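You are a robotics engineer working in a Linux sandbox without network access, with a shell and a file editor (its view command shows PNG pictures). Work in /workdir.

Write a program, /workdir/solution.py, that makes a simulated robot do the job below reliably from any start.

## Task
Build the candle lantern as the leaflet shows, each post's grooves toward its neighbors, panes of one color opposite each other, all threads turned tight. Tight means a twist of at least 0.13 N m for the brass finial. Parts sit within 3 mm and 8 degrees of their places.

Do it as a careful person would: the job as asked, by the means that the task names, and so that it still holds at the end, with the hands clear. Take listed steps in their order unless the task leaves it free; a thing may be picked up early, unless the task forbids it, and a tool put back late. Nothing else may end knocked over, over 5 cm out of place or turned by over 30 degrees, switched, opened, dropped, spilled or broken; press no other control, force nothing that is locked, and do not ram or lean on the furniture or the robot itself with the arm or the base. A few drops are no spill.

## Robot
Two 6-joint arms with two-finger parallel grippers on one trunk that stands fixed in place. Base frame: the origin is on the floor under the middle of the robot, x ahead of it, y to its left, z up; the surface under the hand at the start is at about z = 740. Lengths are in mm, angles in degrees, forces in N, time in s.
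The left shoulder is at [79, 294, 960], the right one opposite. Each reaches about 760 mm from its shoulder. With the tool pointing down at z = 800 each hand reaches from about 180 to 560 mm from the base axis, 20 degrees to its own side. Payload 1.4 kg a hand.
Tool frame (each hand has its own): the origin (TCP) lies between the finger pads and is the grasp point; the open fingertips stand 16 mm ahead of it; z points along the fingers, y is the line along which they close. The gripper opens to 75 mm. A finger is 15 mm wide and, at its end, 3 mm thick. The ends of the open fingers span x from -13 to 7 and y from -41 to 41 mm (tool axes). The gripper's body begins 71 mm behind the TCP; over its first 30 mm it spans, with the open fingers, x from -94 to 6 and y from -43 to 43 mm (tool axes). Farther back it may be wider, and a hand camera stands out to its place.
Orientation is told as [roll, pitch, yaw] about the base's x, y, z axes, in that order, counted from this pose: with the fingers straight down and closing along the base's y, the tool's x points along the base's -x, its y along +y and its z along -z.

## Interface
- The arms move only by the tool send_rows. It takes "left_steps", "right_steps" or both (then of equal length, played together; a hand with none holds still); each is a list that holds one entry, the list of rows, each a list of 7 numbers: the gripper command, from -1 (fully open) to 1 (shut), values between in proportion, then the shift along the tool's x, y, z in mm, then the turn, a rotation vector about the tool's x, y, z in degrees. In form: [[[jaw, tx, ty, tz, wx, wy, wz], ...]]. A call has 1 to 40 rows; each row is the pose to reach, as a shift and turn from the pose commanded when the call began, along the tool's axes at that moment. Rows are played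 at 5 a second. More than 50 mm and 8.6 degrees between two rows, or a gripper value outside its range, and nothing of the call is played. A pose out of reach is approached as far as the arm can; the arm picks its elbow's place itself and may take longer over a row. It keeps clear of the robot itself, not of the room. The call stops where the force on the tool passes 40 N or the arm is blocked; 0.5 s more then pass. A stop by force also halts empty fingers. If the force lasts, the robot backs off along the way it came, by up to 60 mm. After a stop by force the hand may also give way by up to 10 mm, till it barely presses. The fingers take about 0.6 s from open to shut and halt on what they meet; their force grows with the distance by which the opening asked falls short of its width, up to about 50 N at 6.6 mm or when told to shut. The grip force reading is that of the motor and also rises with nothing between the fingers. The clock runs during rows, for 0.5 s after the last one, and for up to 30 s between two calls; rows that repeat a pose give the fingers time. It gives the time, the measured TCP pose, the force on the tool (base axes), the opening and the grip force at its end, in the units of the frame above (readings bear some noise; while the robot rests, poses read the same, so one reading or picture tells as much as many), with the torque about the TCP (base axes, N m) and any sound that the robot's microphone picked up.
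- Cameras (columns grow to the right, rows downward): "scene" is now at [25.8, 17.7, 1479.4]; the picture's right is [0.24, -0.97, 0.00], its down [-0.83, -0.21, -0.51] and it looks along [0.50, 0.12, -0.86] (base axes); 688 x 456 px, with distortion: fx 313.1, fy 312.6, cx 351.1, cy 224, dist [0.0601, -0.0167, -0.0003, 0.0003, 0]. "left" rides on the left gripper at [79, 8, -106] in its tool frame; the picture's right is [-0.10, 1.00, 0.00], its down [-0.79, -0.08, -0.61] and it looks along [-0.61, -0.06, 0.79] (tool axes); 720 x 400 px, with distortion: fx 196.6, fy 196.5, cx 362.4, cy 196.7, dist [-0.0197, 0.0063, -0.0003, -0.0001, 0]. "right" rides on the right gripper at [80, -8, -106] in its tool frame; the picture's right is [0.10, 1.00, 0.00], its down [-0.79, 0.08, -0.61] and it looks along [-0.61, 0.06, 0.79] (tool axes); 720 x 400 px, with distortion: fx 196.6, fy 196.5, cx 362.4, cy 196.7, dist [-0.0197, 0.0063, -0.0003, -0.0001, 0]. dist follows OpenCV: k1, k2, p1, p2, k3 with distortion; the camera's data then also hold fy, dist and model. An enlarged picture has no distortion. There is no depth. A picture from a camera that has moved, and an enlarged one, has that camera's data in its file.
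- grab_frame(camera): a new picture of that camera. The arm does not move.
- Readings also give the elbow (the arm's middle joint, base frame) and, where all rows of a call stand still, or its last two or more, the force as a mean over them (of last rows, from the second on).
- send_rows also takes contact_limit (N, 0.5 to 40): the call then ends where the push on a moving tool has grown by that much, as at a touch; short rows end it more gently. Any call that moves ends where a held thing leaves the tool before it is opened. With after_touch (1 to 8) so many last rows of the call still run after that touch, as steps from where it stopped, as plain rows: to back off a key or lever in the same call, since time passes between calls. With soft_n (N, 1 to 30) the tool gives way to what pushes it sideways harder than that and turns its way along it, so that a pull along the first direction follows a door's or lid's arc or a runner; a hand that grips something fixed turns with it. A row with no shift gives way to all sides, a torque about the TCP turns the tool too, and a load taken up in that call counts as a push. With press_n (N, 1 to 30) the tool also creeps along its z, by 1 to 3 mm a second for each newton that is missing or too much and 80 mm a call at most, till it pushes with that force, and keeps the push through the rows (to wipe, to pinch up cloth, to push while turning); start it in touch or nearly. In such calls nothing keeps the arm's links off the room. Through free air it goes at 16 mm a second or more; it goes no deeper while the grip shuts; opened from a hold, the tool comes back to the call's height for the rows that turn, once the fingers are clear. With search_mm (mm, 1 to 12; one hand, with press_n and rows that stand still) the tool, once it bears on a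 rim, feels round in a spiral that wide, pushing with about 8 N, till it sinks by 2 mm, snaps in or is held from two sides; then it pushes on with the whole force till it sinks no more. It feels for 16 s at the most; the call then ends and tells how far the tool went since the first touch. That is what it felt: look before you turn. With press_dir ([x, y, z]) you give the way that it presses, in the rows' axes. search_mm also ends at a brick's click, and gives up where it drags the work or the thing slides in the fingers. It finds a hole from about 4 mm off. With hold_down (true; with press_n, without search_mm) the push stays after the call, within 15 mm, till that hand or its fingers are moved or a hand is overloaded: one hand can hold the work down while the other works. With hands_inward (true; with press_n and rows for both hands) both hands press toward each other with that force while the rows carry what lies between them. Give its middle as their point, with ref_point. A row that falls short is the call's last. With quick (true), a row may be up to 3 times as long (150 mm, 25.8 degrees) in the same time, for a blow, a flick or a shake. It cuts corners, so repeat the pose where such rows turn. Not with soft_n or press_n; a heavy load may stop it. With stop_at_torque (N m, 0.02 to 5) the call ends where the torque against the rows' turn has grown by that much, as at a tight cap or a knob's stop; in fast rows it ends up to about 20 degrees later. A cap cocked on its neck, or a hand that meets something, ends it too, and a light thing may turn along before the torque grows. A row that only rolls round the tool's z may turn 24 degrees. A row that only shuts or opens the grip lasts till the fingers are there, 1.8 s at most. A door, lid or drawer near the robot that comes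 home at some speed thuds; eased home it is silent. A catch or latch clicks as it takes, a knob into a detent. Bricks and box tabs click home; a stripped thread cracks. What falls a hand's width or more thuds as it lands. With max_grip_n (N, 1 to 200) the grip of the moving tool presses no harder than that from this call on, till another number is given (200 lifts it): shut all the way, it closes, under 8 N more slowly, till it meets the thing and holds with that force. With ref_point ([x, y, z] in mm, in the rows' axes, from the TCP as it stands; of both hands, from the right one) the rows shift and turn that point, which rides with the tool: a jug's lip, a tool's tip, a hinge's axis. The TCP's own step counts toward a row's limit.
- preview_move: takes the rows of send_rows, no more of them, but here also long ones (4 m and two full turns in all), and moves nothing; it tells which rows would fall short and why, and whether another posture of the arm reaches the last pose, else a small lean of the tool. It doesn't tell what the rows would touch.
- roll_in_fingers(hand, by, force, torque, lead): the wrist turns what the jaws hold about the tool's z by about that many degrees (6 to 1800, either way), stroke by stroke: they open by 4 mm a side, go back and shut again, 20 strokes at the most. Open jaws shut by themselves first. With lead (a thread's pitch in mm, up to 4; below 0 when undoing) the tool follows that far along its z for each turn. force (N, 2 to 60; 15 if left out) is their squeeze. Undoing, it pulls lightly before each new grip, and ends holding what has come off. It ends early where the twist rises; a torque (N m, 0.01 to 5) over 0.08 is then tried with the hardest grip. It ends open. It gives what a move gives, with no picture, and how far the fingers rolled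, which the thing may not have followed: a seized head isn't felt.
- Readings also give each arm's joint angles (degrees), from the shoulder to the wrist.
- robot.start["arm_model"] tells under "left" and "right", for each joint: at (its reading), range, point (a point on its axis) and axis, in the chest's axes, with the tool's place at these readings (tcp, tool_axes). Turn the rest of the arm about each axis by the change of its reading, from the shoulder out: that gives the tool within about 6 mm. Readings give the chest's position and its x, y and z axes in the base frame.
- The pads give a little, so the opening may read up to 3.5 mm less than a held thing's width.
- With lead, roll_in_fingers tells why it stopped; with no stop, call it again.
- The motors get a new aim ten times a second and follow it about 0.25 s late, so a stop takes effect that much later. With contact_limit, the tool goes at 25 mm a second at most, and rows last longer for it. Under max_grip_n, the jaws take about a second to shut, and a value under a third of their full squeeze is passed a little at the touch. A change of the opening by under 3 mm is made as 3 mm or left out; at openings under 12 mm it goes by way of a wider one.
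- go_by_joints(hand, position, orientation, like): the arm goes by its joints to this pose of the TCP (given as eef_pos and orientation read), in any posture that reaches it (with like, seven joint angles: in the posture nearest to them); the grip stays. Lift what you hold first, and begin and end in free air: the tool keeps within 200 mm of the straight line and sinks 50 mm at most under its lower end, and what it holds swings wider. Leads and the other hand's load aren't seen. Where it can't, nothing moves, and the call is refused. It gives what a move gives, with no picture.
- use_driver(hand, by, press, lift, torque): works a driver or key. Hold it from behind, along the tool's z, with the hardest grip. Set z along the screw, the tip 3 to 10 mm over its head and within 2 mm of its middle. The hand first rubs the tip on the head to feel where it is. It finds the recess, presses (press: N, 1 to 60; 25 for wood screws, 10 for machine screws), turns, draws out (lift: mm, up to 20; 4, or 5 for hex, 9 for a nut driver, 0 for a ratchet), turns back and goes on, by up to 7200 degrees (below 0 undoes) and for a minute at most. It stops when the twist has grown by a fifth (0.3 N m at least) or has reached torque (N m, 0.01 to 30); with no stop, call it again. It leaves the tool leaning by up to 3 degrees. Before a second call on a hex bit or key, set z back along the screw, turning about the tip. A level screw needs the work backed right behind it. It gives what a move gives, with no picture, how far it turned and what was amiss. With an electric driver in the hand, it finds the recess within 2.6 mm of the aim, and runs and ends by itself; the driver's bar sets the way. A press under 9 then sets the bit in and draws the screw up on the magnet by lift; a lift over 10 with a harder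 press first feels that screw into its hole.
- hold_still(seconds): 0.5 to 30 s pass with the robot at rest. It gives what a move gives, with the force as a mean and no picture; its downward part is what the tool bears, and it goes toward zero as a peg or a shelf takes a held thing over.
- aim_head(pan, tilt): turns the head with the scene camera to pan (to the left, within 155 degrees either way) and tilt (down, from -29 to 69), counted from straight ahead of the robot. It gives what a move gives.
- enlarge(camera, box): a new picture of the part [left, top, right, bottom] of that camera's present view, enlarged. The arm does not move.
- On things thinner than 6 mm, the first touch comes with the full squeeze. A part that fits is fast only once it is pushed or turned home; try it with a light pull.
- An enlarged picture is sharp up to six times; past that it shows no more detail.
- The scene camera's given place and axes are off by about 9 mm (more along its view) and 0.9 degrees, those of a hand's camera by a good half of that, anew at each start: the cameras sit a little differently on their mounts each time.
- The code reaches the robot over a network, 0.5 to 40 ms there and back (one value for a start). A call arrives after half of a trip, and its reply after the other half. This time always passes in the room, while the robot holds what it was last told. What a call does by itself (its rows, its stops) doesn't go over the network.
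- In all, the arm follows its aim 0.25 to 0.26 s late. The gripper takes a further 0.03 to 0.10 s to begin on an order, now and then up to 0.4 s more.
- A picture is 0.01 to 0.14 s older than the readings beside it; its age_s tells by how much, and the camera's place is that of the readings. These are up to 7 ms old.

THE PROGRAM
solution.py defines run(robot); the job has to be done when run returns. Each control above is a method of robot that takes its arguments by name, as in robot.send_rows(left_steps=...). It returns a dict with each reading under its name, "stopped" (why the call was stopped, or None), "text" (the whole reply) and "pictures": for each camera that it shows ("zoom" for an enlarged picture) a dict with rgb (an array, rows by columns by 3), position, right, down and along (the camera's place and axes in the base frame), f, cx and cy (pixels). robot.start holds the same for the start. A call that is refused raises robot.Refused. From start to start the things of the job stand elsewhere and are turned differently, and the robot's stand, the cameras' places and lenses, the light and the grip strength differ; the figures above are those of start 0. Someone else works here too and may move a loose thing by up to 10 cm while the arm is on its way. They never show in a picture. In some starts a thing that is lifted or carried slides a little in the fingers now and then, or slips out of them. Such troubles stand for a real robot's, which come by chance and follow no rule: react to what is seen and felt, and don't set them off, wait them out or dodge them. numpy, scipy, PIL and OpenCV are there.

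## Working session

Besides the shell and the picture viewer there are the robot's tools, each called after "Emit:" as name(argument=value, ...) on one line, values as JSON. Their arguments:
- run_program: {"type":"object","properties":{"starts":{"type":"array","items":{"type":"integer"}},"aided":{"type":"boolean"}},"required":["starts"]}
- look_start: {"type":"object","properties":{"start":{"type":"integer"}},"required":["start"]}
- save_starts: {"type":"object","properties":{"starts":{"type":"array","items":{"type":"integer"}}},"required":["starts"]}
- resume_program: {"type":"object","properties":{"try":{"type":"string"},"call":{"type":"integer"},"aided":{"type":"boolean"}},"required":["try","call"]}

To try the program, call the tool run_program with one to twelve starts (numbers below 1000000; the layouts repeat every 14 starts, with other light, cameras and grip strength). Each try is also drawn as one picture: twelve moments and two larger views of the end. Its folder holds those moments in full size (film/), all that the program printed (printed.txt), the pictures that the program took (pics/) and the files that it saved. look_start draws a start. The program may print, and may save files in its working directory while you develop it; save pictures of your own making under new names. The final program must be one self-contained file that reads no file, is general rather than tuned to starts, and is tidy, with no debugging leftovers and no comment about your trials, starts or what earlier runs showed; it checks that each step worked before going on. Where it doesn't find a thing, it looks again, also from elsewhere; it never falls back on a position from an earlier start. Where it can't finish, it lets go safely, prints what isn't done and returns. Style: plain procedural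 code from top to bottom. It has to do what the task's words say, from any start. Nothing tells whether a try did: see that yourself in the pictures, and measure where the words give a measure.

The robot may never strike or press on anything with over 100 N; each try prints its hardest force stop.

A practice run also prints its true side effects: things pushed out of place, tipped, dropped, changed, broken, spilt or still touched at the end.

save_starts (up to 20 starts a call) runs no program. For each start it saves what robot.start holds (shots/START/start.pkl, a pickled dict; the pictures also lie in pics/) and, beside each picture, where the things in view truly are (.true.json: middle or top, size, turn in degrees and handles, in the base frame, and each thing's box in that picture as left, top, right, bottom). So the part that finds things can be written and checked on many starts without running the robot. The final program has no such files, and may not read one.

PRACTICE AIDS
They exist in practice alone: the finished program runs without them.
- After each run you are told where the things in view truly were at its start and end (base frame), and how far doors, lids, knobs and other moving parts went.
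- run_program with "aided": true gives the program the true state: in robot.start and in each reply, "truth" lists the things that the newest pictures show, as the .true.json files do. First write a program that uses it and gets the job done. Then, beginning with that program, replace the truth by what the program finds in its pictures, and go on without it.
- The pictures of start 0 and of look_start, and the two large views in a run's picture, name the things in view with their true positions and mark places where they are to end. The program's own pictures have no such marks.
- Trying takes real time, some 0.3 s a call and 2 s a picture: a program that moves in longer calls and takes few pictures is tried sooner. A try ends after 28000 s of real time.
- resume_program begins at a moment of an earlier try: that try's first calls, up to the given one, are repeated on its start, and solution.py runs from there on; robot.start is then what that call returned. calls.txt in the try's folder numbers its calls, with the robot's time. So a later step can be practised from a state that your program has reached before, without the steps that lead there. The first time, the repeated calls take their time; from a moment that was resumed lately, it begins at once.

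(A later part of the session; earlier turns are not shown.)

```bash
cd /workdir/src; awk '$1>=215 && $1<=340' /workdir/runs/045_start94/trace.txt | grep -vE "^ *[0-9]+ +[0-9]+s travel|  watch" | sed 's/  */ /g' | cut -c1-200; grep -n "def face_grooves" -A28 p*.py
```

```text
 215 273s look l n3 base 0.92/1085 candle 0.94/142 drift 0.3/0.1 off 1.0 at [-0.7 1.2 19.3 0.5 0.1 60.2]
 215 273s persist fit_posts 
 215 273s carry post 3 right tilt 45 cost 1.3 to [ 50. -50. 15. 0. 0. 90.] real 315
 221 283s look r n2 holder 0.97/205 post 3 0.82/379 drift 1.6/0.0 off 1.4 at [75.1 -0.2 12.1 0. 0. 0.3]
 223 286s feel_way left 0.0 [-1.1 0.1 0.4]
 224 288s feel_way left 0.0 [ 0.5 0.3 -0.3]
 226 291s take width 19.4
 227 293s STOP stopped in row 7 (right hand): the held thing left the tool; the commanded pose is now the measured one [-2.8 -0.9 -0.3]
 227 293s carry TROUBLE the post 3 slipped out of the fingers
 227 293s regroup None 
 243 302s find_lost scene [('post 3', [])]
 243 302s likeliest post 3 1 [1.55, 1.54, 1.49, 1.48, 1.47, 1.45, 1.35, 1.34] [697. -75. 768. 88.] [682. -73. 777. 101.] [703. -76. 760. 87.]
 250 320s likeliest post 3 3 [0.82, 0.58, 0.57, 0.54] [641. -71. 814. 1.] [645. -68. 815. 174.] [657. -71. 815. 6.]
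 250 320s recognise post 3 False TRUE []
 257 331s likeliest post 3 3 [0.65, 0.47, 0.43, 0.36] [647. -72. 814. 3.] [647. -69. 815. 171.] [631. -68. 815. 4.]
 257 331s recognise post 3 False TRUE []
 264 342s likeliest post 3 3 [0.54, 0.54, 0.39, 0.37] [649. -76. 814. 0.] [643. -73. 815. 173.] [672. -85. 797. 122.]
 264 342s recognise post 3 False TRUE []
 271 351s likeliest post 3 3 [0.61, 0.54, 0.48, 0.47] [639. -70. 814. 1.] [639. -71. 815. 179.] [654. -77. 814. 162.]
 271 351s recognise post 3 False TRUE []
 271 351s seek_from_above ['post 3']
 279 375s find_lost right [('post 3', [])]
 279 375s likeliest post 3 1 [1.02, 0.99, 0.96, 0.94, 0.89, 0.86, 0.85, 0.57] [667. -45. 777. 76.] [674. -31. 759. 82.] [641. -70. 814. 176.]
 286 388s likeliest post 3 3 [0.78, 0.64, 0.63, 0.62] [655. -71. 815. 3.] [640. -67. 815. 175.] [668. -75. 803. 12.]
 286 388s recognise post 3 True [641.4 -67.4 814.8] lean 0 holder score 0.66 TRUE []
 288 404s carry post 3 right tilt 45 cost 1.3 to [-50. 50. 15. -0. -0. -90.] real 446
 293 412s look r n2 holder 0.94/246 post 3 0.68/392 drift 0.8/0.1 off 0.8 at [ 72. -1.1 13.1 -0.1 0.1 123.4]
 295 415s feel_way left 0.0 [-1.2 -0.9 0.1]
 296 416s feel_way left 0.0 [ 0.6 -0.5 -0.6]
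 298 419s take width 19.4
 306 431s look r n3 post 3 0.50/543 base 0.95/477 drift 1.2/0.2 off 1.0 slide [ 1.4 1.6 -1. -0.4 -134.6 -0.9] miss [ -1.6 1.5 154.9 -0.2 0.4 -0.5]
 308 433s feel_way left 0.0 [-0.5 0.1 -0.2]
 312 434s look r n3 post 3 0.66/545 base 0.95/467 drift 0.9/0.2 off 0.6 slide [ 0.8 0.2 -0.4 -0.6 -135.5 -0.5] miss [ 0.1 1.8 149.1 0. -0.7 0.2]
 314 436s feel_way left 0.0 [-0.8 0.2 -0.4]
 318 437s look r n3 post 3 0.63/541 base 0.95/473 drift 1.5/0.1 off 0.7 slide [ 0.2 -0. -0.8 -0.3 -135.2 -0.3] miss [ -1.3 -0.4 150.7 -0.3 -0.2 0.2]
 320 439s feel_way left 0.0 [-0.4 -0.4 0. ]
 324 440s look r n3 post 3 0.65/544 base 0.95/473 drift 1.7/0.1 off 0.3 slide [ -0. 0. 0.2 -0.2 -135.2 -0.4] miss [ 0.6 0.1 149.3 -0.1 -0.2 0.3]
 325 442s feel_way left 0.0 [ 1.4 -0.1 -0.1]
 326 444s feel_way left 0.0 [-0.5 0.1 -0.8]
 330 445s look r n3 post 3 0.63/545 base 0.95/459 drift 1.5/0.1 off 0.5 slide [ -0. 0.1 0.1 -0.3 -135.2 -0.6] miss [ 0.7 -0.3 135.1 0. -0.1 0.3]
 331 451s feel_way left 0.0 [-0.3 -0.4 0.5]
 332 453s STOP in row 9 touch [-1.1 -0.1 0.1]
 332 453s feel_way left 3.3 [-1.1 -0.1 0.1]
 337 457s look r n2 base 0.93/562 post 3 0.59/479 drift 1.2/0.1 off 0.3 at [-50. 49.8 15.6 0.1 0. -89.8]
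 337 457s carry post 0 left tilt 45 cost 1.4 to [-50. -50. 15. 0. 0. 0.] real 511
p5_find.py:92:def face_grooves(pictures, post):
p5_find.py-93-    """Turns a post of the model by quarters so that its grooves lie as in the pictures. Gives the turn."""
p5_find.py-94-    start, shares = post.local, {}
p5_find.py-95-    post.shape = POST_HEAD
p5_find.py-96-    for yaw in (0, 90, 180, -90):
p5_find.py-97-        post.local = start @ upright(yaw=yaw)
p5_find.py-98-        result = fit(pictures, [post], {post.name: on_table(.4, 1, .3)}, (2, 1.5))
p5_find.py-99-        shares[yaw] = result.overall * (result.count[post.name] > 15) + .05 * (yaw == 0)
p5_find.py-100-    yaw = max(shares, key=shares.get)
p5_find.py-101-    post.shape, post.local = SHAPES['post'], start @ upright(yaw=yaw)
p5_find.py-102-    return yaw
p5_find.py-103-
p5_find.py-104-
p5_find.py-105-def stand_on_table(camera, root):
p5_find.py-106-    """Slides a body along the line of sight until it stands upright on the table."""
p5_find.py-107-    eye, point = spot(camera), apply(where(root), [root.shape.middle])[0]
p5_find.py-108-    height = root.shape.middle[2]
p5_find.py-109-    point = eye + (point - eye) * (TABLE + height - eye[2]) / (point[2] - eye[2])
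p5_find.py-110-    root.local = upright(point, yaw_of(where(root))) @ pose(-root.shape.middle)
p5_find.py-111-
p5_find.py-112-
p5_find.py-113-def confirm(camera, root):
p5_find.py-114-    """Fits a body on the table to a close picture. Gives that picture if the body truly is there."""
p5_find.py-115-    bodies, big = family(root), root.kind in SYMMETRY
p5_find.py-116-    picture = snap(camera, corners_of(bodies), 10)
p5_find.py-117-    search([picture], bodies, root, (3, 3, 5, .6, .6, 3) if big else (3, 3, 0, 0, 0, 0), 5, 400)
p5_find.py-118-    freedom = {root.name: on_table(8, 3, 8, 1) if big else on_table(4, 1e-3)}
p5_find.py-119-    for pane in bodies[1:] if root.kind == 'rack' else ():
p5_find.py-120-        tell_colour([picture], pane)
```

```bash
cd /workdir/src; awk '$1>=696 && $1<=1300' /workdir/runs/045_start85/trace.txt | grep -vE "^ *[0-9]+ +[0-9]+s travel|  watch|feel_way" | sed 's/  */ /g' | cut -c1-200 | head -120
```

```text
 696 920s look l n3 base 0.86/335 pane 2 0.95/190 drift 0.9/0.2 off 0.7 at [ 0.4 -50.5 21.4 0. 0.3 0.3]
 696 920s carry rack left tilt 40 cost 2.0 to [492.9 465.7 740. -0. -0. -94.9] real 1055
 702 933s look l n2 rack 0.87/1135 drift 1.3/0.2 off 1.3 at [503.4 446. 740. -0. -0. -76. ]
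 707 938s take width 23.9
 713 944s look l n2 rack 0.92/1273 drift 1.3/0.1 off 1.8 at [491.5 466.5 740. -0. 0. -93.7]
 713 944s carry pane 3 left tilt 55 cost 2.0 to [ 0. 50. 20. 0. 0. 0.] real 1074
 718 948s look l n2 rack 0.86/524 pane 3 0.84/180 drift 0.8/0.2 off 1.7 at [-1.3 67.5 8. -4.7 0. -0.2]
 723 956s take width 4.1
 731 970s look l n3 pane 3 0.80/202 base 0.73/91 drift 1.0/0.1 off 0.7 slide [ 1. -0.5 -0.6 0.3 -125.5 -0.3] miss [ 2.5 -1.6 151.9 -0.8 -0.2 -0.3]
 733 973s STOP in row 3 touch [-1. 0.2 0.3]
 734 974s STOP in row 2 touch [-0.9 0.3 -0.9]
 738 975s look l n3 pane 3 0.84/218 base 0.74/90 drift 1.1/0.2 off 0.7 slide [ -0.3 -0.1 -0.9 -0.2 -125. -0.2] miss [ 2. -3.3 146.9 -1.3 -0.3 -0.5]
 740 977s STOP in row 2 touch [-0.2 1.4 -1. ]
 744 978s look l n3 pane 3 0.80/217 base 0.77/93 drift 1.5/0.3 off 0.6 slide [ -0.4 0. -0.3 0.1 -124.8 0. ] miss [ 1. -1.9 146.5 -0.3 -0.1 -0.1]
 746 981s STOP in row 2 touch [-1. 1. 1.2]
 750 982s look l n3 pane 3 0.81/216 base 0.74/96 drift 1.8/0.4 off 0.9 slide [ 0.3 0. 0.2 0.4 -123.8 0.7] miss [ 1.1 -2. 147. 0. -0.5 -0. ]
 752 984s STOP in row 2 touch [-0.9 1.2 0.1]
 756 985s look l n3 pane 3 0.78/215 base 0.77/94 drift 1.9/0.4 off 1.0 slide [ -0.5 0. 0. 0.1 -123.3 0.2] miss [ 0.8 -3. 147.2 -0.1 -0.3 0.1]
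 757 987s STOP in row 2 touch [ 0.4 0.5 -0.5]
 758 988s STOP in row 2 touch [-0.3 0. 1.4]
 762 989s look l n3 pane 3 0.82/216 base 0.72/94 drift 1.8/0.4 off 0.3 slide [ -0. -0.1 0.2 0. -124.4 0.1] miss [ 1.6 -2.6 147.2 -0.1 -0.7 -0.1]
 765 992s STOP in row 3 touch [ 0.2 1. -0.9]
 769 993s look l n3 pane 3 0.77/215 base 0.73/91 drift 1.9/0.4 off 0.9 slide [ -0.3 0. 0.5 0. -123.9 0.1] miss [ 1.6 -2.3 146.5 -0.2 -0.2 0.1]
 771 996s STOP in row 2 touch [-0.7 -0.3 3.4]
 775 997s look l n3 pane 3 0.83/215 base 0.78/89 drift 2.2/0.4 off 0.8 slide [ -0.2 -0. -0. 0.1 -123.3 0.1] miss [ 0.6 -2.1 146.3 -0.3 0.3 -0.2]
 777 999s STOP in row 2 touch [-0.9 0.1 2.8]
 781 1000s look l n3 pane 3 0.83/215 base 0.75/93 drift 2.2/0.4 off 0.8 slide [ -0.4 -0.1 -0.2 0.3 -123.9 0.5] miss [ 0.5 -1.5 146.9 -0.1 -0.2 -0.1]
 783 1003s STOP in row 3 touch [-0.6 1.3 -0.1]
 787 1004s look l n3 pane 3 0.78/216 base 0.76/92 drift 2.1/0.5 off 0.8 slide [ -0.2 0.1 0.1 0. -123.1 0.4] miss [ 1.2 -2.7 146.9 -0.6 -0.5 -0.2]
 788 1006s STOP in row 2 touch [-1.4 0. -0.8]
 789 1007s STOP in row 3 touch [-0.8 0.5 -1.3]
 793 1008s look l n3 pane 3 0.71/215 base 0.76/92 drift 2.3/0.5 off 0.3 slide [ 0.7 -0. 0.1 0. -123.4 -0.2] miss [ 0.8 -2. 146.8 -0.4 -0.4 -0.3]
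 796 1011s STOP in row 2 touch [-0.7 1.3 -0.7]
 800 1012s look l n3 pane 3 0.75/216 base 0.76/91 drift 2.3/0.6 off 0.4 slide [ -0.7 -0. -0.2 -0. -123.4 0. ] miss [ 0.5 -1.5 147.6 -0.2 -0.2 -0.2]
 802 1015s STOP in row 2 touch [ 0.3 1.7 -0.9]
 806 1016s look l n3 pane 3 0.78/187 base 0.75/93 drift 2.2/0.7 off 0.4 slide [ 0. -0.1 -0.1 0.3 -122.8 0.4] miss [ -0.3 -0.4 147.4 -0.1 0.2 -0. ]
 807 1018s STOP in row 2 touch [-1.5 1.7 0.8]
 808 1019s STOP in row 4 touch [-1. 1.6 -0.6]
 812 1020s look l n3 pane 3 0.81/215 base 0.77/94 drift 2.2/0.7 off 0.4 slide [ 0.1 0.1 0.3 0.2 -122.7 0.4] miss [ 0.7 -0.2 147.1 -0.1 0.1 -0.1]
 815 1023s STOP in row 3 touch [ 0.5 0.3 -1. ]
 816 1024s STOP in row 3 touch [0.7 0. 1.1]
 820 1025s look l n3 pane 3 0.83/216 base 0.79/94 drift 2.4/0.7 off 0.4 slide [ -0.3 -0. -0.1 0.3 -123.1 0.5] miss [ 1.2 -0.3 147.4 0. -0.1 0.1]
 822 1028s STOP in row 2 touch [-0.2 0.2 1. ]
 826 1029s look l n3 pane 3 0.78/186 base 0.75/93 drift 2.5/0.8 off 0.4 slide [ 0.2 0.1 -0.1 0.2 -121.8 0.5] miss [ 0.8 -0.1 147.5 -0.2 -0.7 -0. ]
 827 1030s STOP in row 2 touch [ 0. 1.2 -1. ]
 828 1032s STOP in row 3 touch [-0.8 -0.8 2.2]
 832 1033s look l n3 pane 3 0.83/215 base 0.81/93 drift 2.7/0.8 off 0.2 slide [ 0.4 -0. 0.5 0.3 -122.9 0.5] miss [ 1.7 -0.2 147.3 0. -0.9 -0.1]
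 835 1036s STOP in row 2 touch [-0.8 -0.9 2.3]
 839 1037s look l n3 pane 3 0.79/185 base 0.80/94 drift 2.7/0.8 off 0.3 slide [ -0.5 0. -0.2 0.3 -122.6 0.5] miss [ 0.6 -0.3 147.6 0.2 -0.5 -0.1]
 840 1039s STOP in row 2 touch [ 0.3 -0.6 0.6]
 841 1040s STOP in row 3 touch [-1.3 -1.5 4. ]
 845 1041s look l n3 pane 3 0.81/185 base 0.78/92 drift 2.6/0.8 off 0.2 slide [ -0.1 -0. -0.3 0.3 -121.9 0.6] miss [ 0.1 0. 147.3 -0. -0.1 -0.1]
 848 1044s STOP in row 2 touch [-1.3 -0.4 2.2]
 852 1045s look l n3 pane 3 0.82/185 base 0.80/91 drift 2.5/0.8 off 0.5 slide [ -0.4 0. 0.3 0.3 -121.9 0.5] miss [ 0.5 -0.2 147.1 0.2 0.1 0. ]
 853 1047s STOP in row 2 touch [0. 1.5 0.6]
 854 1048s STOP in row 3 touch [-1.4 -0.5 2.7]
 858 1049s look l n3 pane 3 0.80/185 base 0.76/92 drift 2.8/0.8 off 0.1 slide [ 0.1 -0. -0.2 0.4 -122. 0.6] miss [ 0.8 -0.2 147.3 0.2 -0.1 0.3]
 861 1053s STOP in row 3 touch [-1.3 1.9 -0.9]
 862 1054s STOP in row 2 touch [-0.8 0.7 0.3]
 866 1055s look l n3 pane 3 0.82/185 base 0.80/89 drift 2.9/0.8 off 0.3 slide [ -0. 0. -0. 0.1 -121.8 0.3] miss [ -0.3 -0.3 147.3 -0.2 -0. 0.2]
 867 1056s STOP in row 3 touch [-1.5 -0.1 1.5]
 868 1057s STOP in row 3 touch [0. 1.3 0. ]
 872 1058s look l n3 pane 3 0.83/185 base 0.79/94 drift 3.0/0.8 off 0.4 slide [ -0.2 0. 0. 0.3 -121.9 0.7] miss [ -0.8 -0.2 147.4 0.3 -0.1 0. ]
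 875 1062s STOP in row 3 touch [-0.7 1.7 -0.9]
 876 1063s STOP in row 2 touch [-0.4 1.3 -1.6]
 880 1064s look l n3 pane 3 0.82/185 base 0.79/91 drift 3.1/0.7 off 0.4 slide [ -0.1 -0. 0. 0.3 -121.8 0.4] miss [ -0.3 0. 147.3 -0.1 -0.3 0.1]
 881 1066s STOP in row 2 touch [-0.6 0.5 0.8]
 882 1067s STOP in row 4 touch [-1.8 1.7 1.2]
 886 1068s look l n3 pane 3 0.81/185 base 0.78/87 drift 2.9/0.7 off 0.3 slide [ 0.3 0. 0.1 0. -121.4 0.4] miss [ -0.2 -1.5 147.2 -0.6 -0.2 0.1]
 887 1069s carry TROUBLE the pane 3 does not go in
 887 1069s regroup None 
 890 1084s ASTRAY [ 7.9 1.9 6.8 -0.3 1.2 -0.2] [-86.2 -18.4 103.8 62.1 88.5 -1.9] [-86.5 -18.6 105.9 61.4 88.7 -2. ] ["left joints allow a turn about the tool's z of: [120.0, -130.0]"]
 891 1086s ASTRAY [ 7.9 1.9 6.8 -0.3 1.2 -0.2] [-86.2 -18.4 103.8 62.1 88.5 -1.9] [-86.5 -18.6 105.9 61.4 88.7 -2. ] []
 906 1087s find_lost scene [('rack', []), ('base', [])]
 909 1087s find rack [ 0. 0. -10000.] 0.34
 912 1087s find base [ 0. 0. -10000.] 0.17
 912 1087s seek_from_above ['rack', 'base']
 918 1098s find_lost right [('rack', []), ('base', [])]
 921 1098s find rack [ 0. 0. -10000.] 0.29
 924 1098s find base [ 0. 0. -10000.] 0.12
 931 1112s find_lost right [('rack', []), ('base', [])]
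 934 1112s find rack [ 0. 0. -10000.] 0.16
 937 1112s find base [ 0. 0. -10000.] 0.06
 944 1130s find_lost right [('rack', []), ('base', [])]
 947 1130s find rack [ 0. 0. -10000.] 0.28
 950 1130s find base [ 0. 0. -10000.] 0.21
 957 1147s find_lost right [('rack', []), ('base', [])]
 960 1147s find rack [ 0. 0. -10000.] 0.13
 963 1147s find base [ 0. 0. -10000.] 0.14
 970 1163s find_lost right [('rack', []), ('base', [])]
 973 1163s find rack [ 0. 0. -10000.] 0.35
 976 1163s find base [ 0. 0. -10000.] 0.20
 983 1180s find_lost right [('rack', []), ('base', [])]
 986 1180s find rack [ 0. 0. -10000.] 0.15
 989 1180s find base [ 0. 0. -10000.] 0.12
 996 1194s find_lost right [('rack', []), ('base', [])]
 999 1194s find rack [ 0. 0. -10000.] 0.26
1002 1194s find base [ 0. 0. -10000.] 0.11
1009 1211s find_lost right [('rack', []), ('base', [])]
1012 1211s find rack [ 0. 0. -10000.] 0.04
1015 1211s find base [ 0. 0. -10000.] 0.07
1016 1221s regroup None 
1030 1225s find_lost scene [('rack', []), ('base', [])]
1033 1225s find rack [ 0. 0. -10000.] 0.25
1036 1225s find base [ 0. 0. -10000.] 0.14
1036 1225s seek_from_above ['rack', 'base']
1042 1237s find_lost right [('rack', []), ('base', [])]
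1045 1237s find rack [ 0. 0. -10000.] 0.20
1048 1237s find base [ 0. 0. -10000.] 0.17
1055 1251s find_lost right [('rack', []), ('base', [])]
1058 1251s find rack [ 0. 0. -10000.] 0.21
1061 1251s find base [ 0. 0. -10000.] 0.13
1068 1262s find_lost right [('rack', []), ('base', [])]
1071 1262s find rack [ 0. 0. -10000.] 0.21
1074 1262s find base [ 0. 0. -10000.] 0.12
1081 1276s find_lost right [('rack', []), ('base', [])]
1084 1276s find rack [ 0. 0. -10000.] 0.24
1087 1276s find base [ 0. 0. -10000.] 0.17
1094 1289s find_lost right [('rack', []), ('base', [])]
1097 1289s find rack [ 0. 0. -10000.] 0.13
```

View /workdir/runs/045_start85/film.png

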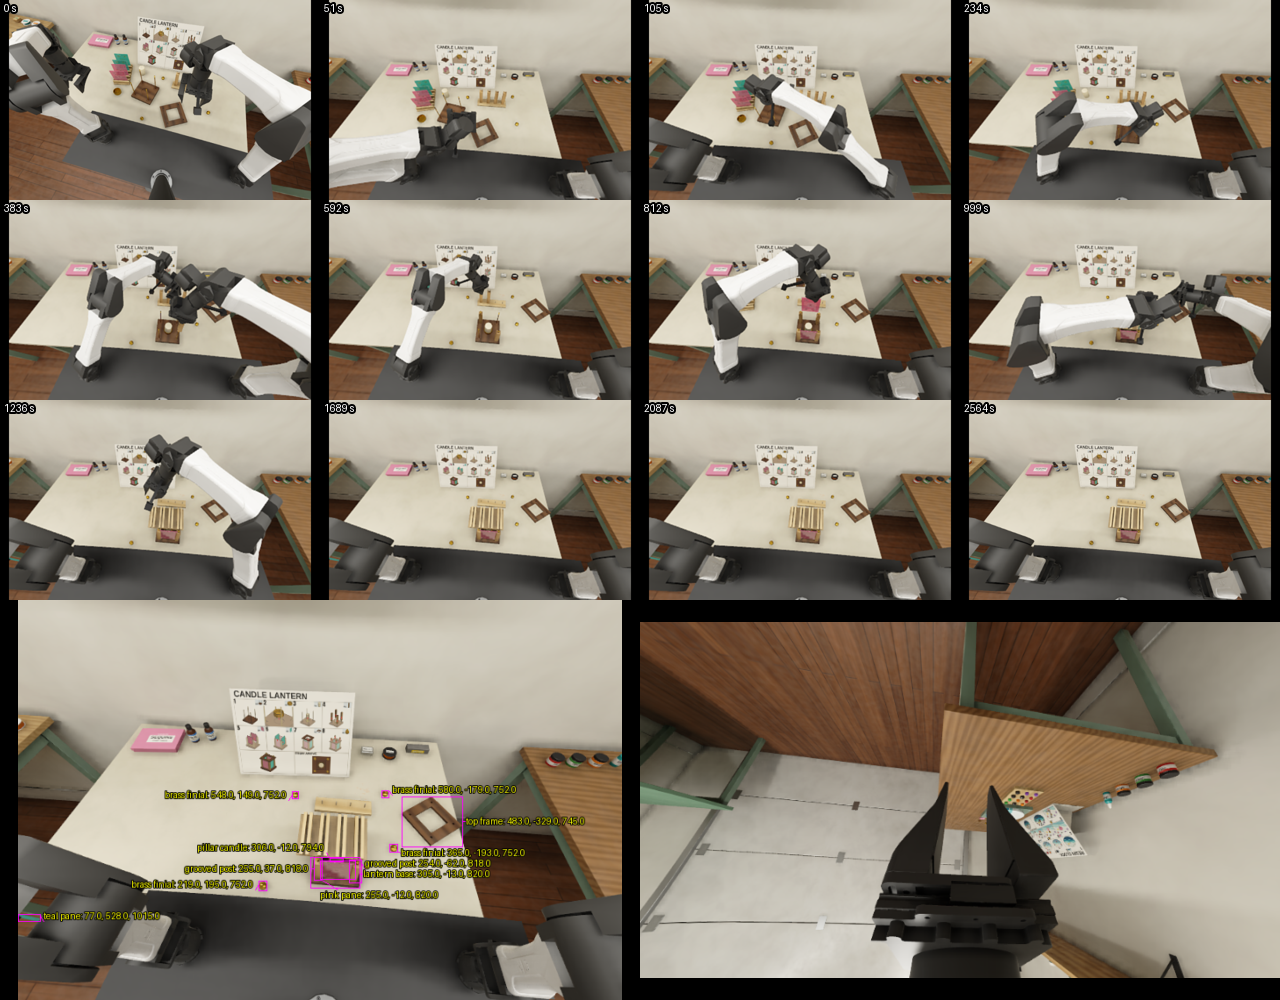

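```bash
cd /workdir/src; cat t_p.py; sed -n 1,318p p4_see.py
```

```text
# show logged looks: t_p.py run start call [call...]
from fake import *
exec(lib())
def pics_of(e):
    return [as_picture(p['cam'], dict(p, rgb=cv2.imdecode(p['rgb'],1))) for p in e['pics']]
if __name__=='__main__':
    ims=[]
    for a in sys.argv[1:]:
        run,S,c=map(int,a.split(':'))
        d=pickle.load(open(f'/workdir/runs/{run:03d}_start{S}/log.pkl','rb'))
        e=min([e for e in d['log'] if e['f']=='look'],key=lambda e:abs(e['call']+3-c)); restore(e['after'])
        for p in pics_of(e): ims.append(draw(p,[b for b in things() if found(b)]))
    sheet(ims,'p',2)
# ---------------------------------------------------------------- pictures

def camera_pose(picture):
    u, _, v = np.linalg.svd(np.column_stack([picture['right'], picture['down'], picture['along']]))
    return pose(picture['position'], u @ v)


def window(camera, points, pad):
    """The middle and half size of the part of a camera's view that holds these points."""
    lens = world.lenses[camera]
    seen = apply(inverse(where(world.bodies[camera])), points)
    slope = np.clip(seen[:, :2] / np.maximum(seen[:, 2:], 1), -2.2, 2.2)
    pixels = np.clip(slope * (1 + lens.k1 * (slope ** 2).sum(1, keepdims=True)) * lens.f + lens.centre, 0, lens.size)
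    half = np.clip(np.ptp(pixels, axis=0) / 2 + pad, lens.size / 12, lens.size / 2)
    return np.clip((pixels.min(0) + pixels.max(0)) / 2, half, lens.size - half), half


def enlarged(camera, middle, half):
    box = np.concatenate([np.maximum(middle - half, 0), np.minimum(middle + half, world.lenses[camera].size)])
    return command('enlarge', camera=camera, box=box.tolist())['pictures']['zoom']


def snap(camera, points, pad=12.):
    """An enlarged picture of these points."""
    return as_picture(camera, enlarged(camera, *window(camera, points, pad)))


def mosaic(camera, points):
    """A picture of these points that is joined from four enlarged ones."""
    middle, half = window(camera, points, 0)
    tiles = [enlarged(camera, middle + corner * half / 2, half / 2 + 6) for corner in CORNERS]
    f = np.mean([tile['f'] for tile in tiles])
    low = np.min([-np.array([t['cx'], t['cy']]) * f / t['f'] for t in tiles], 0)
    high = np.max([(np.array(t['rgb'].shape[1::-1]) - (t['cx'], t['cy'])) * f / t['f'] for t in tiles], 0)
    size = (high - low).astype(int)
    rgb = np.zeros((size[1], size[0], 3), np.float32)
    for tile in tiles:
        scale = f / tile['f']
        shift = np.array([[scale, 0, -tile['cx'] * scale - low[0]], [0, scale, -tile['cy'] * scale - low[1]]])
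        part = cv2.warpAffine(tile['rgb'].astype(np.float32), shift, size, borderValue=(-1e4,) * 3)
        both = (part[..., 1] > 30) & (rgb[..., 1] > 30)
        gain = np.median(rgb[both] / (part[both] + 1e-3)) if both.any() else 1
        rgb = np.where(rgb > 0, rgb, np.maximum(part * gain, 0))
    return as_picture(camera, dict(rgb=rgb, f=f, cx=-low[0], cy=-low[1]))


def as_picture(camera, data):
    return Record(camera=world.bodies[camera], rgb=data['rgb'], f=data['f'], centre=np.array([data['cx'], data['cy']]),
                  smooth=cv2.GaussianBlur(data['rgb'].astype(np.float32), (0, 0), .7), size=np.array(data['rgb'].shape[1::-1]),
                  maps={})


def corners_of(bodies):
    return np.vstack([apply(where(b), b.shape.box) for b in bodies])


def project(picture, seen):
    return seen[..., :2] / np.maximum(seen[..., 2:], 1.) * picture.f + picture.centre


def inside(picture, seen, border=3):
    pixels = project(picture, seen)
    return (seen[..., 2] > 25) & ((pixels > border) & (pixels < picture.size - 1 - border)).all(-1)


def solids_in(picture):
    """The faces of all solids that may hide something in this picture, in the camera's frame, and their colours."""
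    back, solids = inverse(where(picture.camera)), [(np.array([[0, 0, 1., 1e6]]), 'grey')]
    for body in world.bodies.values():
        if body.shape and found(body):
            T = back @ where(body)
            seen = apply(T, body.shape.box)
            pixels = project(picture, seen)
            if (seen[:, 2] > 0).any() and (pixels.max(0) > 0).all() and (pixels.min(0) < picture.size).all():
                solids += [(f @ inverse(T), 'grey' if body.kind == 'leaflet' else body.shape.colour) for f in body.shape.faces]
    ball = faces_of(prism(circle(BALL, count=6), -BALL, BALL))
    for hand, arm in world.arms.items():
        if hand != picture.camera.name:
            solids += [(ball @ pose(-middle), 'grey') for middle in apply(back, arm_balls(hand, arm.joints))]
    faces, colours = zip(*solids)
    return stack_faces(faces).astype(np.float32), np.array(colours)


def blockers(picture):
    return solids_in(picture)[0]


def entering(faces, seen):
    """For each point in the camera's frame and each solid, after what share of its way the line of sight enters that."""
    slope = faces[..., :3] @ seen.T.astype(np.float32)
    slope[np.abs(slope) < 1e-6] = 1e-6
    cross = -(faces[..., 3:] + .3) / slope
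    enter, leave = np.where(slope < 0, cross, -np.inf).max(1), np.where(slope > 0, cross, np.inf).min(1)
    return np.where((enter < leave) & (enter > .1), enter, np.inf).T


def unhidden(faces, seen):
    """Which points, given in the camera's frame, have a free line of sight."""
    return entering(faces, seen).min(-1) >= 1


def outline(form, eye, spacing):
    """Points on the edges and silhouettes of a shape as seen from eye, and their directions."""
    stride, lines = max(int(spacing), 1), []
    for x, y, low, high, radius in form.tubes:
        toward = np.arctan2(eye[1] - y, eye[0] - x)
        aside = np.arccos(radius / max(np.hypot(eye[0] - x, eye[1] - y), radius))
        for angle in (toward - aside, toward + aside):
            lines.append(prism([(x + radius * np.cos(angle), y + radius * np.sin(angle))], low, high))
    for height, radius in form.balls:
        across = np.linalg.svd([eye - height * UP])[2][1:]
        points = circle(radius, count=20) @ across + height * UP
        lines += list(zip(points, np.roll(points, 1, 0)))
    points, ways = line_points(lines, stride)
    return np.vstack([form.points[stride // 2::stride], points]), np.vstack([form.ways[stride // 2::stride], ways])


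def edges_in(picture, body, faces, pixels=7.):
    """The visible edge points of a body in the camera's frame, and the normals of the edges in the picture."""
    T = inverse(where(picture.camera)) @ where(body)
    spacing = min(pixels * length(apply(T, [body.shape.middle])[0]) / picture.f, body.shape.radius / 8)
    points, ways = outline(body.shape, inverse(T)[:3, 3], spacing)
    seen, ways = apply(T, points), ways @ T[:3, :3].T
    shown = inside(picture, seen)
    seen, ways = seen[shown], ways[shown]
    along = project(picture, seen + .1 * ways) - project(picture, seen)
    shown = unhidden(faces, seen) & (length(along) > .015 * picture.f / length(seen))
    return seen[shown], (along[shown] / length(along[shown])[:, None])[:, ::-1] * (-1, 1)


def nearest_edges(picture, pixels, normals, spread):
    """How far along each normal the likeliest edge of the picture lies, and how clear it is (0 to 1)."""
    reach = int(np.ceil(2.5 * spread)) + 1
    steps = np.arange(-reach - 1, reach + 2)
    profile = 0
    for shift in range(-2, 3):
        grid = ((pixels + shift * normals[:, ::-1] * (1, -1))[:, None] + steps[:, None] * normals[:, None]).astype(np.float32)
        profile = profile + cv2.remap(picture.smooth, grid[..., 0], grid[..., 1], cv2.INTER_LINEAR, borderMode=cv2.BORDER_REPLICATE) / 5
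    slope = length(profile[:, 2:] - profile[:, :-2]) / 2
    contrast = slope[:, 1:-1] / (cv2.blur(profile.mean(2), (9, 1), borderType=cv2.BORDER_REPLICATE)[:, 2:-2] + 25)
    peak = (slope[:, 1:-1] >= slope[:, :-2]) & (slope[:, 1:-1] > slope[:, 2:]) & (contrast > .012)
    score = peak * np.sqrt(np.minimum(contrast, .15)) * np.exp(-.5 * (steps[2:-2] / spread) ** 2)
    i, j = np.arange(len(pixels)), score.argmax(1)
    a, b, c = slope[i, j], slope[i, j + 1], slope[i, j + 2]
    offset = steps[j + 2] + np.clip(.5 * (a - c) / np.minimum(a - 2 * b + c, -1e-6), -1, 1)
    return offset, peak[i, j] * np.minimum(contrast[i, j] / .06, 1)


def fit(pictures, bodies, freedom, spreads=(4, 3, 2, 1.5, 1.2)):
    """Moves the bodies named in freedom until the edges of the given bodies lie on those in the pictures.

    freedom holds, for each name, how far that body may be off along and about its own axes. Gives for each body the
    share of its edge points that fit and their number, and the covariance of the moves.
    """
    free = [world.bodies[name] for name in freedom]
    scale = np.concatenate([np.asarray(f, float) for f in freedom.values()])
    origins, moves = [b.local for b in free], np.zeros(len(scale))
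    for spread in spreads:
        slopes, offsets, weights, owners = [np.zeros((0, len(scale)))], [[]], [[]], [[]]
        for picture in pictures:
            faces, back = blockers(picture), inverse(where(picture.camera))
            for index, body in enumerate(bodies):
                seen, normals = edges_in(picture, body, faces)
                if len(seen) == 0:
                    continue
                offset, weight = nearest_edges(picture, project(picture, seen), normals, spread)
                pull = np.column_stack([normals, -(normals * seen[:, :2]).sum(1) / seen[:, 2]]) * picture.f / seen[:, 2:]
                slope = np.zeros((len(seen), len(free), 6))
                for k, mover in enumerate(free):
                    sign = any(b is mover for b in lineage(body)) - any(b is mover for b in lineage(picture.camera))
                    if sign:
                        T = back @ where(mover)
                        slope[:, k] = sign * np.hstack([pull @ T[:3, :3], np.radians(np.cross(seen - T[:3, 3], pull) @ T[:3, :3])])
                slopes.append(slope.reshape(len(seen), -1) * scale)
                offsets.append(offset)
                weights.append(weight)
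                owners.append(np.full(len(seen), index))
        slopes, offsets, weights, owners = map(np.concatenate, (slopes, offsets, weights, owners))
        step = np.zeros(len(scale))
        for _ in range(5):
            trust = weights / (1 + (2 * (slopes @ step - offsets) / spread) ** 2) / max(spread, 2) ** 2
            knowledge = slopes.T @ (trust[:, None] * slopes) + np.eye(len(scale))
            step = np.linalg.solve(knowledge, slopes.T @ (trust * offsets) - moves)
        moves += step
        for body, origin, six in zip(free, origins, (moves * scale).reshape(-1, 6)):
            body.local = origin @ from_six(six)
    good = (np.abs(slopes @ step - offsets) < 1) & (weights > 0)
    count = {b.name: int((owners == i).sum()) for i, b in enumerate(bodies)}
    share = {b.name: good[owners == i].sum() / max(count[b.name], 1) for i, b in enumerate(bodies)}
    return Record(share=share, count=count, overall=good.sum() / max(len(good), 1),
                  covariance=np.linalg.inv(knowledge) * np.outer(scale, scale))


# Colours beside the table's, as the logarithms of brightness, red over green and green over blue: mean and spread.
COLOURS = {'walnut': ((-.9, .26, .21), (.33, .09, .09)), 'pine': ((-.4, .14, .26), (.25, .055, .085)),
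           'brass': ((-.8, .25, .85), (.7, .2, .2)), 'pink': ((-.48, .39, -.1), (.35, .16, .1)),
           'teal': ((-.6, -.55, .06), (.4, .25, .1)), 'ivory': ((-.05, .01, .03), (.25, .04, .06)),
           'table': ((-.08, 0, .01), (.17, .03, .04))}


def lookup(picture, image, seen, *layer):
    x, y = np.moveaxis(np.clip(project(picture, seen).round(), 0, picture.size - 1).astype(int), -1, 0)
    return image[(*layer, y, x)]


def sector(picture, seen, ahead):
    """The layer of an edge map for edges that run from the points seen toward those ahead."""
    return np.round((bearing(project(picture, ahead) - project(picture, seen)) + 90) / 22.5).astype(int) % 8


def table_depth(picture, pixels):
    """The points of the table's plane that these pixels show, in the camera's frame."""
    T, rays = where(picture.camera), np.column_stack([(pixels - picture.centre) / picture.f, np.ones(len(pixels))])
    return rays * (T[2, 3] - TABLE) / np.maximum(-rays @ T[2, :3], .2)[:, None]


def table_colour(picture):
    """The colour of the bare table in a picture, or in the camera's last one that showed enough of it."""
    lens, T = world.lenses[picture.camera.name], where(picture.camera)
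    seen = table_depth(picture, world.random.uniform(0, picture.size - 1, (1500, 2)))
    points = apply(T, seen)
    seen = seen[(room_on_table(points) > 15) & (points[:, 2] < TABLE + 1)]
    colours = lookup(picture, picture.smooth, seen[unhidden(blockers(picture), seen)])
    if len(colours) > 60:
        lens.table = np.median(colours[colours.sum(1) >= np.percentile(colours.sum(1), 40)], 0)
    return lens.table


def room_on_table(points):
    """How far inside the table's edges these points lie."""
    return -(points[..., :2] @ world.table[:, :2].T + world.table[:, 2]).max(-1)


def colour_map(picture, colour):
    """For each pixel, from 0 to 1, how like this colour it is."""
    if 'features' not in picture.maps:
        red, green, blue = np.moveaxis(np.log((picture.smooth + 8) / (table_colour(picture).astype(np.float32) + 8)), -1, 0)
        picture.maps['features'] = (red + green + blue) / 3, red - green, np.minimum(green - blue, .9)
    if colour not in picture.maps:
        square = sum(((f - mean) / spread) ** 2 for f, mean, spread in zip(picture.maps['features'], *COLOURS[colour]))
        picture.maps[colour] = cv2.GaussianBlur(1 / (1 + (square / 4) ** 3), (0, 0), 1.)
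    return picture.maps[colour]


def edge_map(picture, blur):
    """For eight directions and each pixel, from 0 to 255, how near an edge with that normal is."""
    if blur not in picture.maps:
        xx = xy = yy = 0
        for channel in cv2.split(picture.smooth):
            gx, gy = cv2.Sobel(np.log(channel + 25), -1, 1, 0) / 8, cv2.Sobel(np.log(channel + 25), -1, 0, 1) / 8
            xx, xy, yy = xx + gx * gx, xy + gx * gy, yy + gy * gy
        layers = []
        for angle in np.arange(8, dtype=np.float32) * np.pi / 8:
            across = np.abs(xx * np.cos(angle) ** 2 + xy * np.sin(2 * angle) + yy * np.sin(angle) ** 2)
            layer = np.clip((np.sqrt(across) - 1.5 * np.sqrt(np.abs(xx + yy - across)) - .004) / .035, 0, 1)
            layer = cv2.dilate((255 * layer).astype(np.uint8), np.ones((2 * int(blur / 2) + 1,) * 2))
            layers.append(cv2.GaussianBlur(layer, (0, 0), blur / 2 + .3))
        picture.maps[blur] = np.array(layers)
    return picture.maps[blur]


def thin(points, count):
    return points[world.random.permutation(len(points))[:count]]


def template(picture, bodies, count=250):
    """What shows of the bodies, in the camera's frame: edge points with normals, and points of each colour."""
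    faces, back = blockers(picture), inverse(where(picture.camera))
    edges = thin(np.vstack([np.hstack(edges_in(picture, b, faces)) for b in bodies]), count)
    ways = np.column_stack([edges[:, 4], -edges[:, 3], np.zeros(len(edges))])
    paint = {}
    for body in bodies:
        seen = apply(back @ where(body), thin(body.shape.paint, 400) * (.92, .92, 1))
        seen = seen[inside(picture, seen)]
        on_top = apply(back @ where(body), body.shape.box)[:, 2].min()
        front = seen * np.minimum(1, max(on_top, 30) / seen[:, 2:]) if len(bodies) == 1 else seen * (1 - 4 / length(seen))[:, None]
        paint.setdefault(body.shape.colour, []).append(seen[unhidden(faces, front)])
    paint = {colour: thin(np.vstack(points), count // 2) for colour, points in paint.items()}
    return Record(edges=edges[:, :3], ways=ways, paint={c: p for c, p in paint.items() if len(p) > 5})


def match(picture, marks, moves, blur, vacant=None):
    """How well a template fits the picture's colours and its edges after each of these moves."""
    def counts(seen):
        return inside(picture, seen, 0) * (1 if vacant is None else lookup(picture, vacant, seen))

    colour, edge = np.zeros(len(moves)), np.zeros(len(moves))
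    for name, points in marks.paint.items():
        seen = apply(moves, points)
        colour += (lookup(picture, colour_map(picture, name), seen) * counts(seen)).mean(-1) / len(marks.paint)
    if blur and len(marks.edges):
        seen = apply(moves, marks.edges)
        layer = sector(picture, seen, apply(moves, marks.edges + marks.ways))
        edge = (lookup(picture, edge_map(picture, blur), seen, layer) * counts(seen)).mean(-1) / 255
    return colour, edge


def search(pictures, bodies, mover, spread, rounds=4, count=600):
    """Tries random moves of mover and keeps the one after which the bodies fit the pictures best."""
    views = [(p, template(p, bodies), inverse(where(p.camera)) @ where(mover)) for p in pictures]
    middle, spread = np.zeros(6), np.asarray(spread, float)
    width = spread.copy()
    for blur in [6] * (rounds - 2) + [2, 2]:
        sixes = np.vstack([np.zeros(6), middle, middle + world.random.normal(0, 1, (count, 6)) * width])
        score = -.004 * ((sixes / (spread + 1e-9)) ** 2).sum(1)
        for picture, marks, T in views:
            moves = inverse(from_six(sixes)) if mover is picture.camera else T @ from_six(sixes) @ inverse(T)
            score += sum(match(picture, marks, moves, blur)) / len(views)
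        best = sixes[np.argsort(-score)[:12]]
        middle, width = best[0], .7 * best.std(0) + .1 * width
    mover.local = mover.local @ from_six(middle)
    return score.max()


def on_table(shift, turn, lift=1e-3, lean=1e-3):
    return np.array([shift, shift, lift, lean, lean, turn])
```

```bash
cd /workdir/src; OMP_NUM_THREADS=1 python3 t_p.py 45:85:718 45:85:731 45:85:713; awk '$1>=713 && $1<=731' /workdir/runs/045_start85/trace.txt | sed 's/  */ /g' | cut -c1-200; sed -n 713,730p /workdir/runs/045_start85/calls.txt | cut -c1-220
```

```text
 713 944s look l n2 rack 0.92/1273 drift 1.3/0.1 off 1.8 at [491.5 466.5 740. -0. 0. -93.7]
 713 944s carry pane 3 left tilt 55 cost 2.0 to [ 0. 50. 20. 0. 0. 0.] real 1074
 718 948s look l n2 rack 0.86/524 pane 3 0.84/180 drift 0.8/0.2 off 1.7 at [-1.3 67.5 8. -4.7 0. -0.2]
 720 951s feel_way left 0.0 [2.7 0.3 0.4]
 721 953s feel_way left 0.0 [ 0.7 -0.7 -0.6]
 723 956s take width 4.1
 727 969s watch right dist 257 along 0.96
 731 970s look l n3 pane 3 0.80/202 base 0.73/91 drift 1.0/0.1 off 0.7 slide [ 1. -0.5 -0.6 0.3 -125.5 -0.3] miss [ 2.5 -1.6 151.9 -0.8 -0.2 -0.3]
713 944.0 s enlarge
714 945.1 s send_rows
715 947.3 s send_rows
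716 948.3 s hold_still
717 948.3 s enlarge
718 948.3 s enlarge
719 949.2 s send_rows
720 951.3 s send_rows
721 952.6 s send_rows
722 954.5 s send_rows
723 955.5 s hold_still
724 957.4 s send_rows
725 963.0 s send_rows
726 967.9 s send_rows
727 968.9 s hold_still
728 969.9 s hold_still
729 969.9 s enlarge
730 970.0 s enlarge
```

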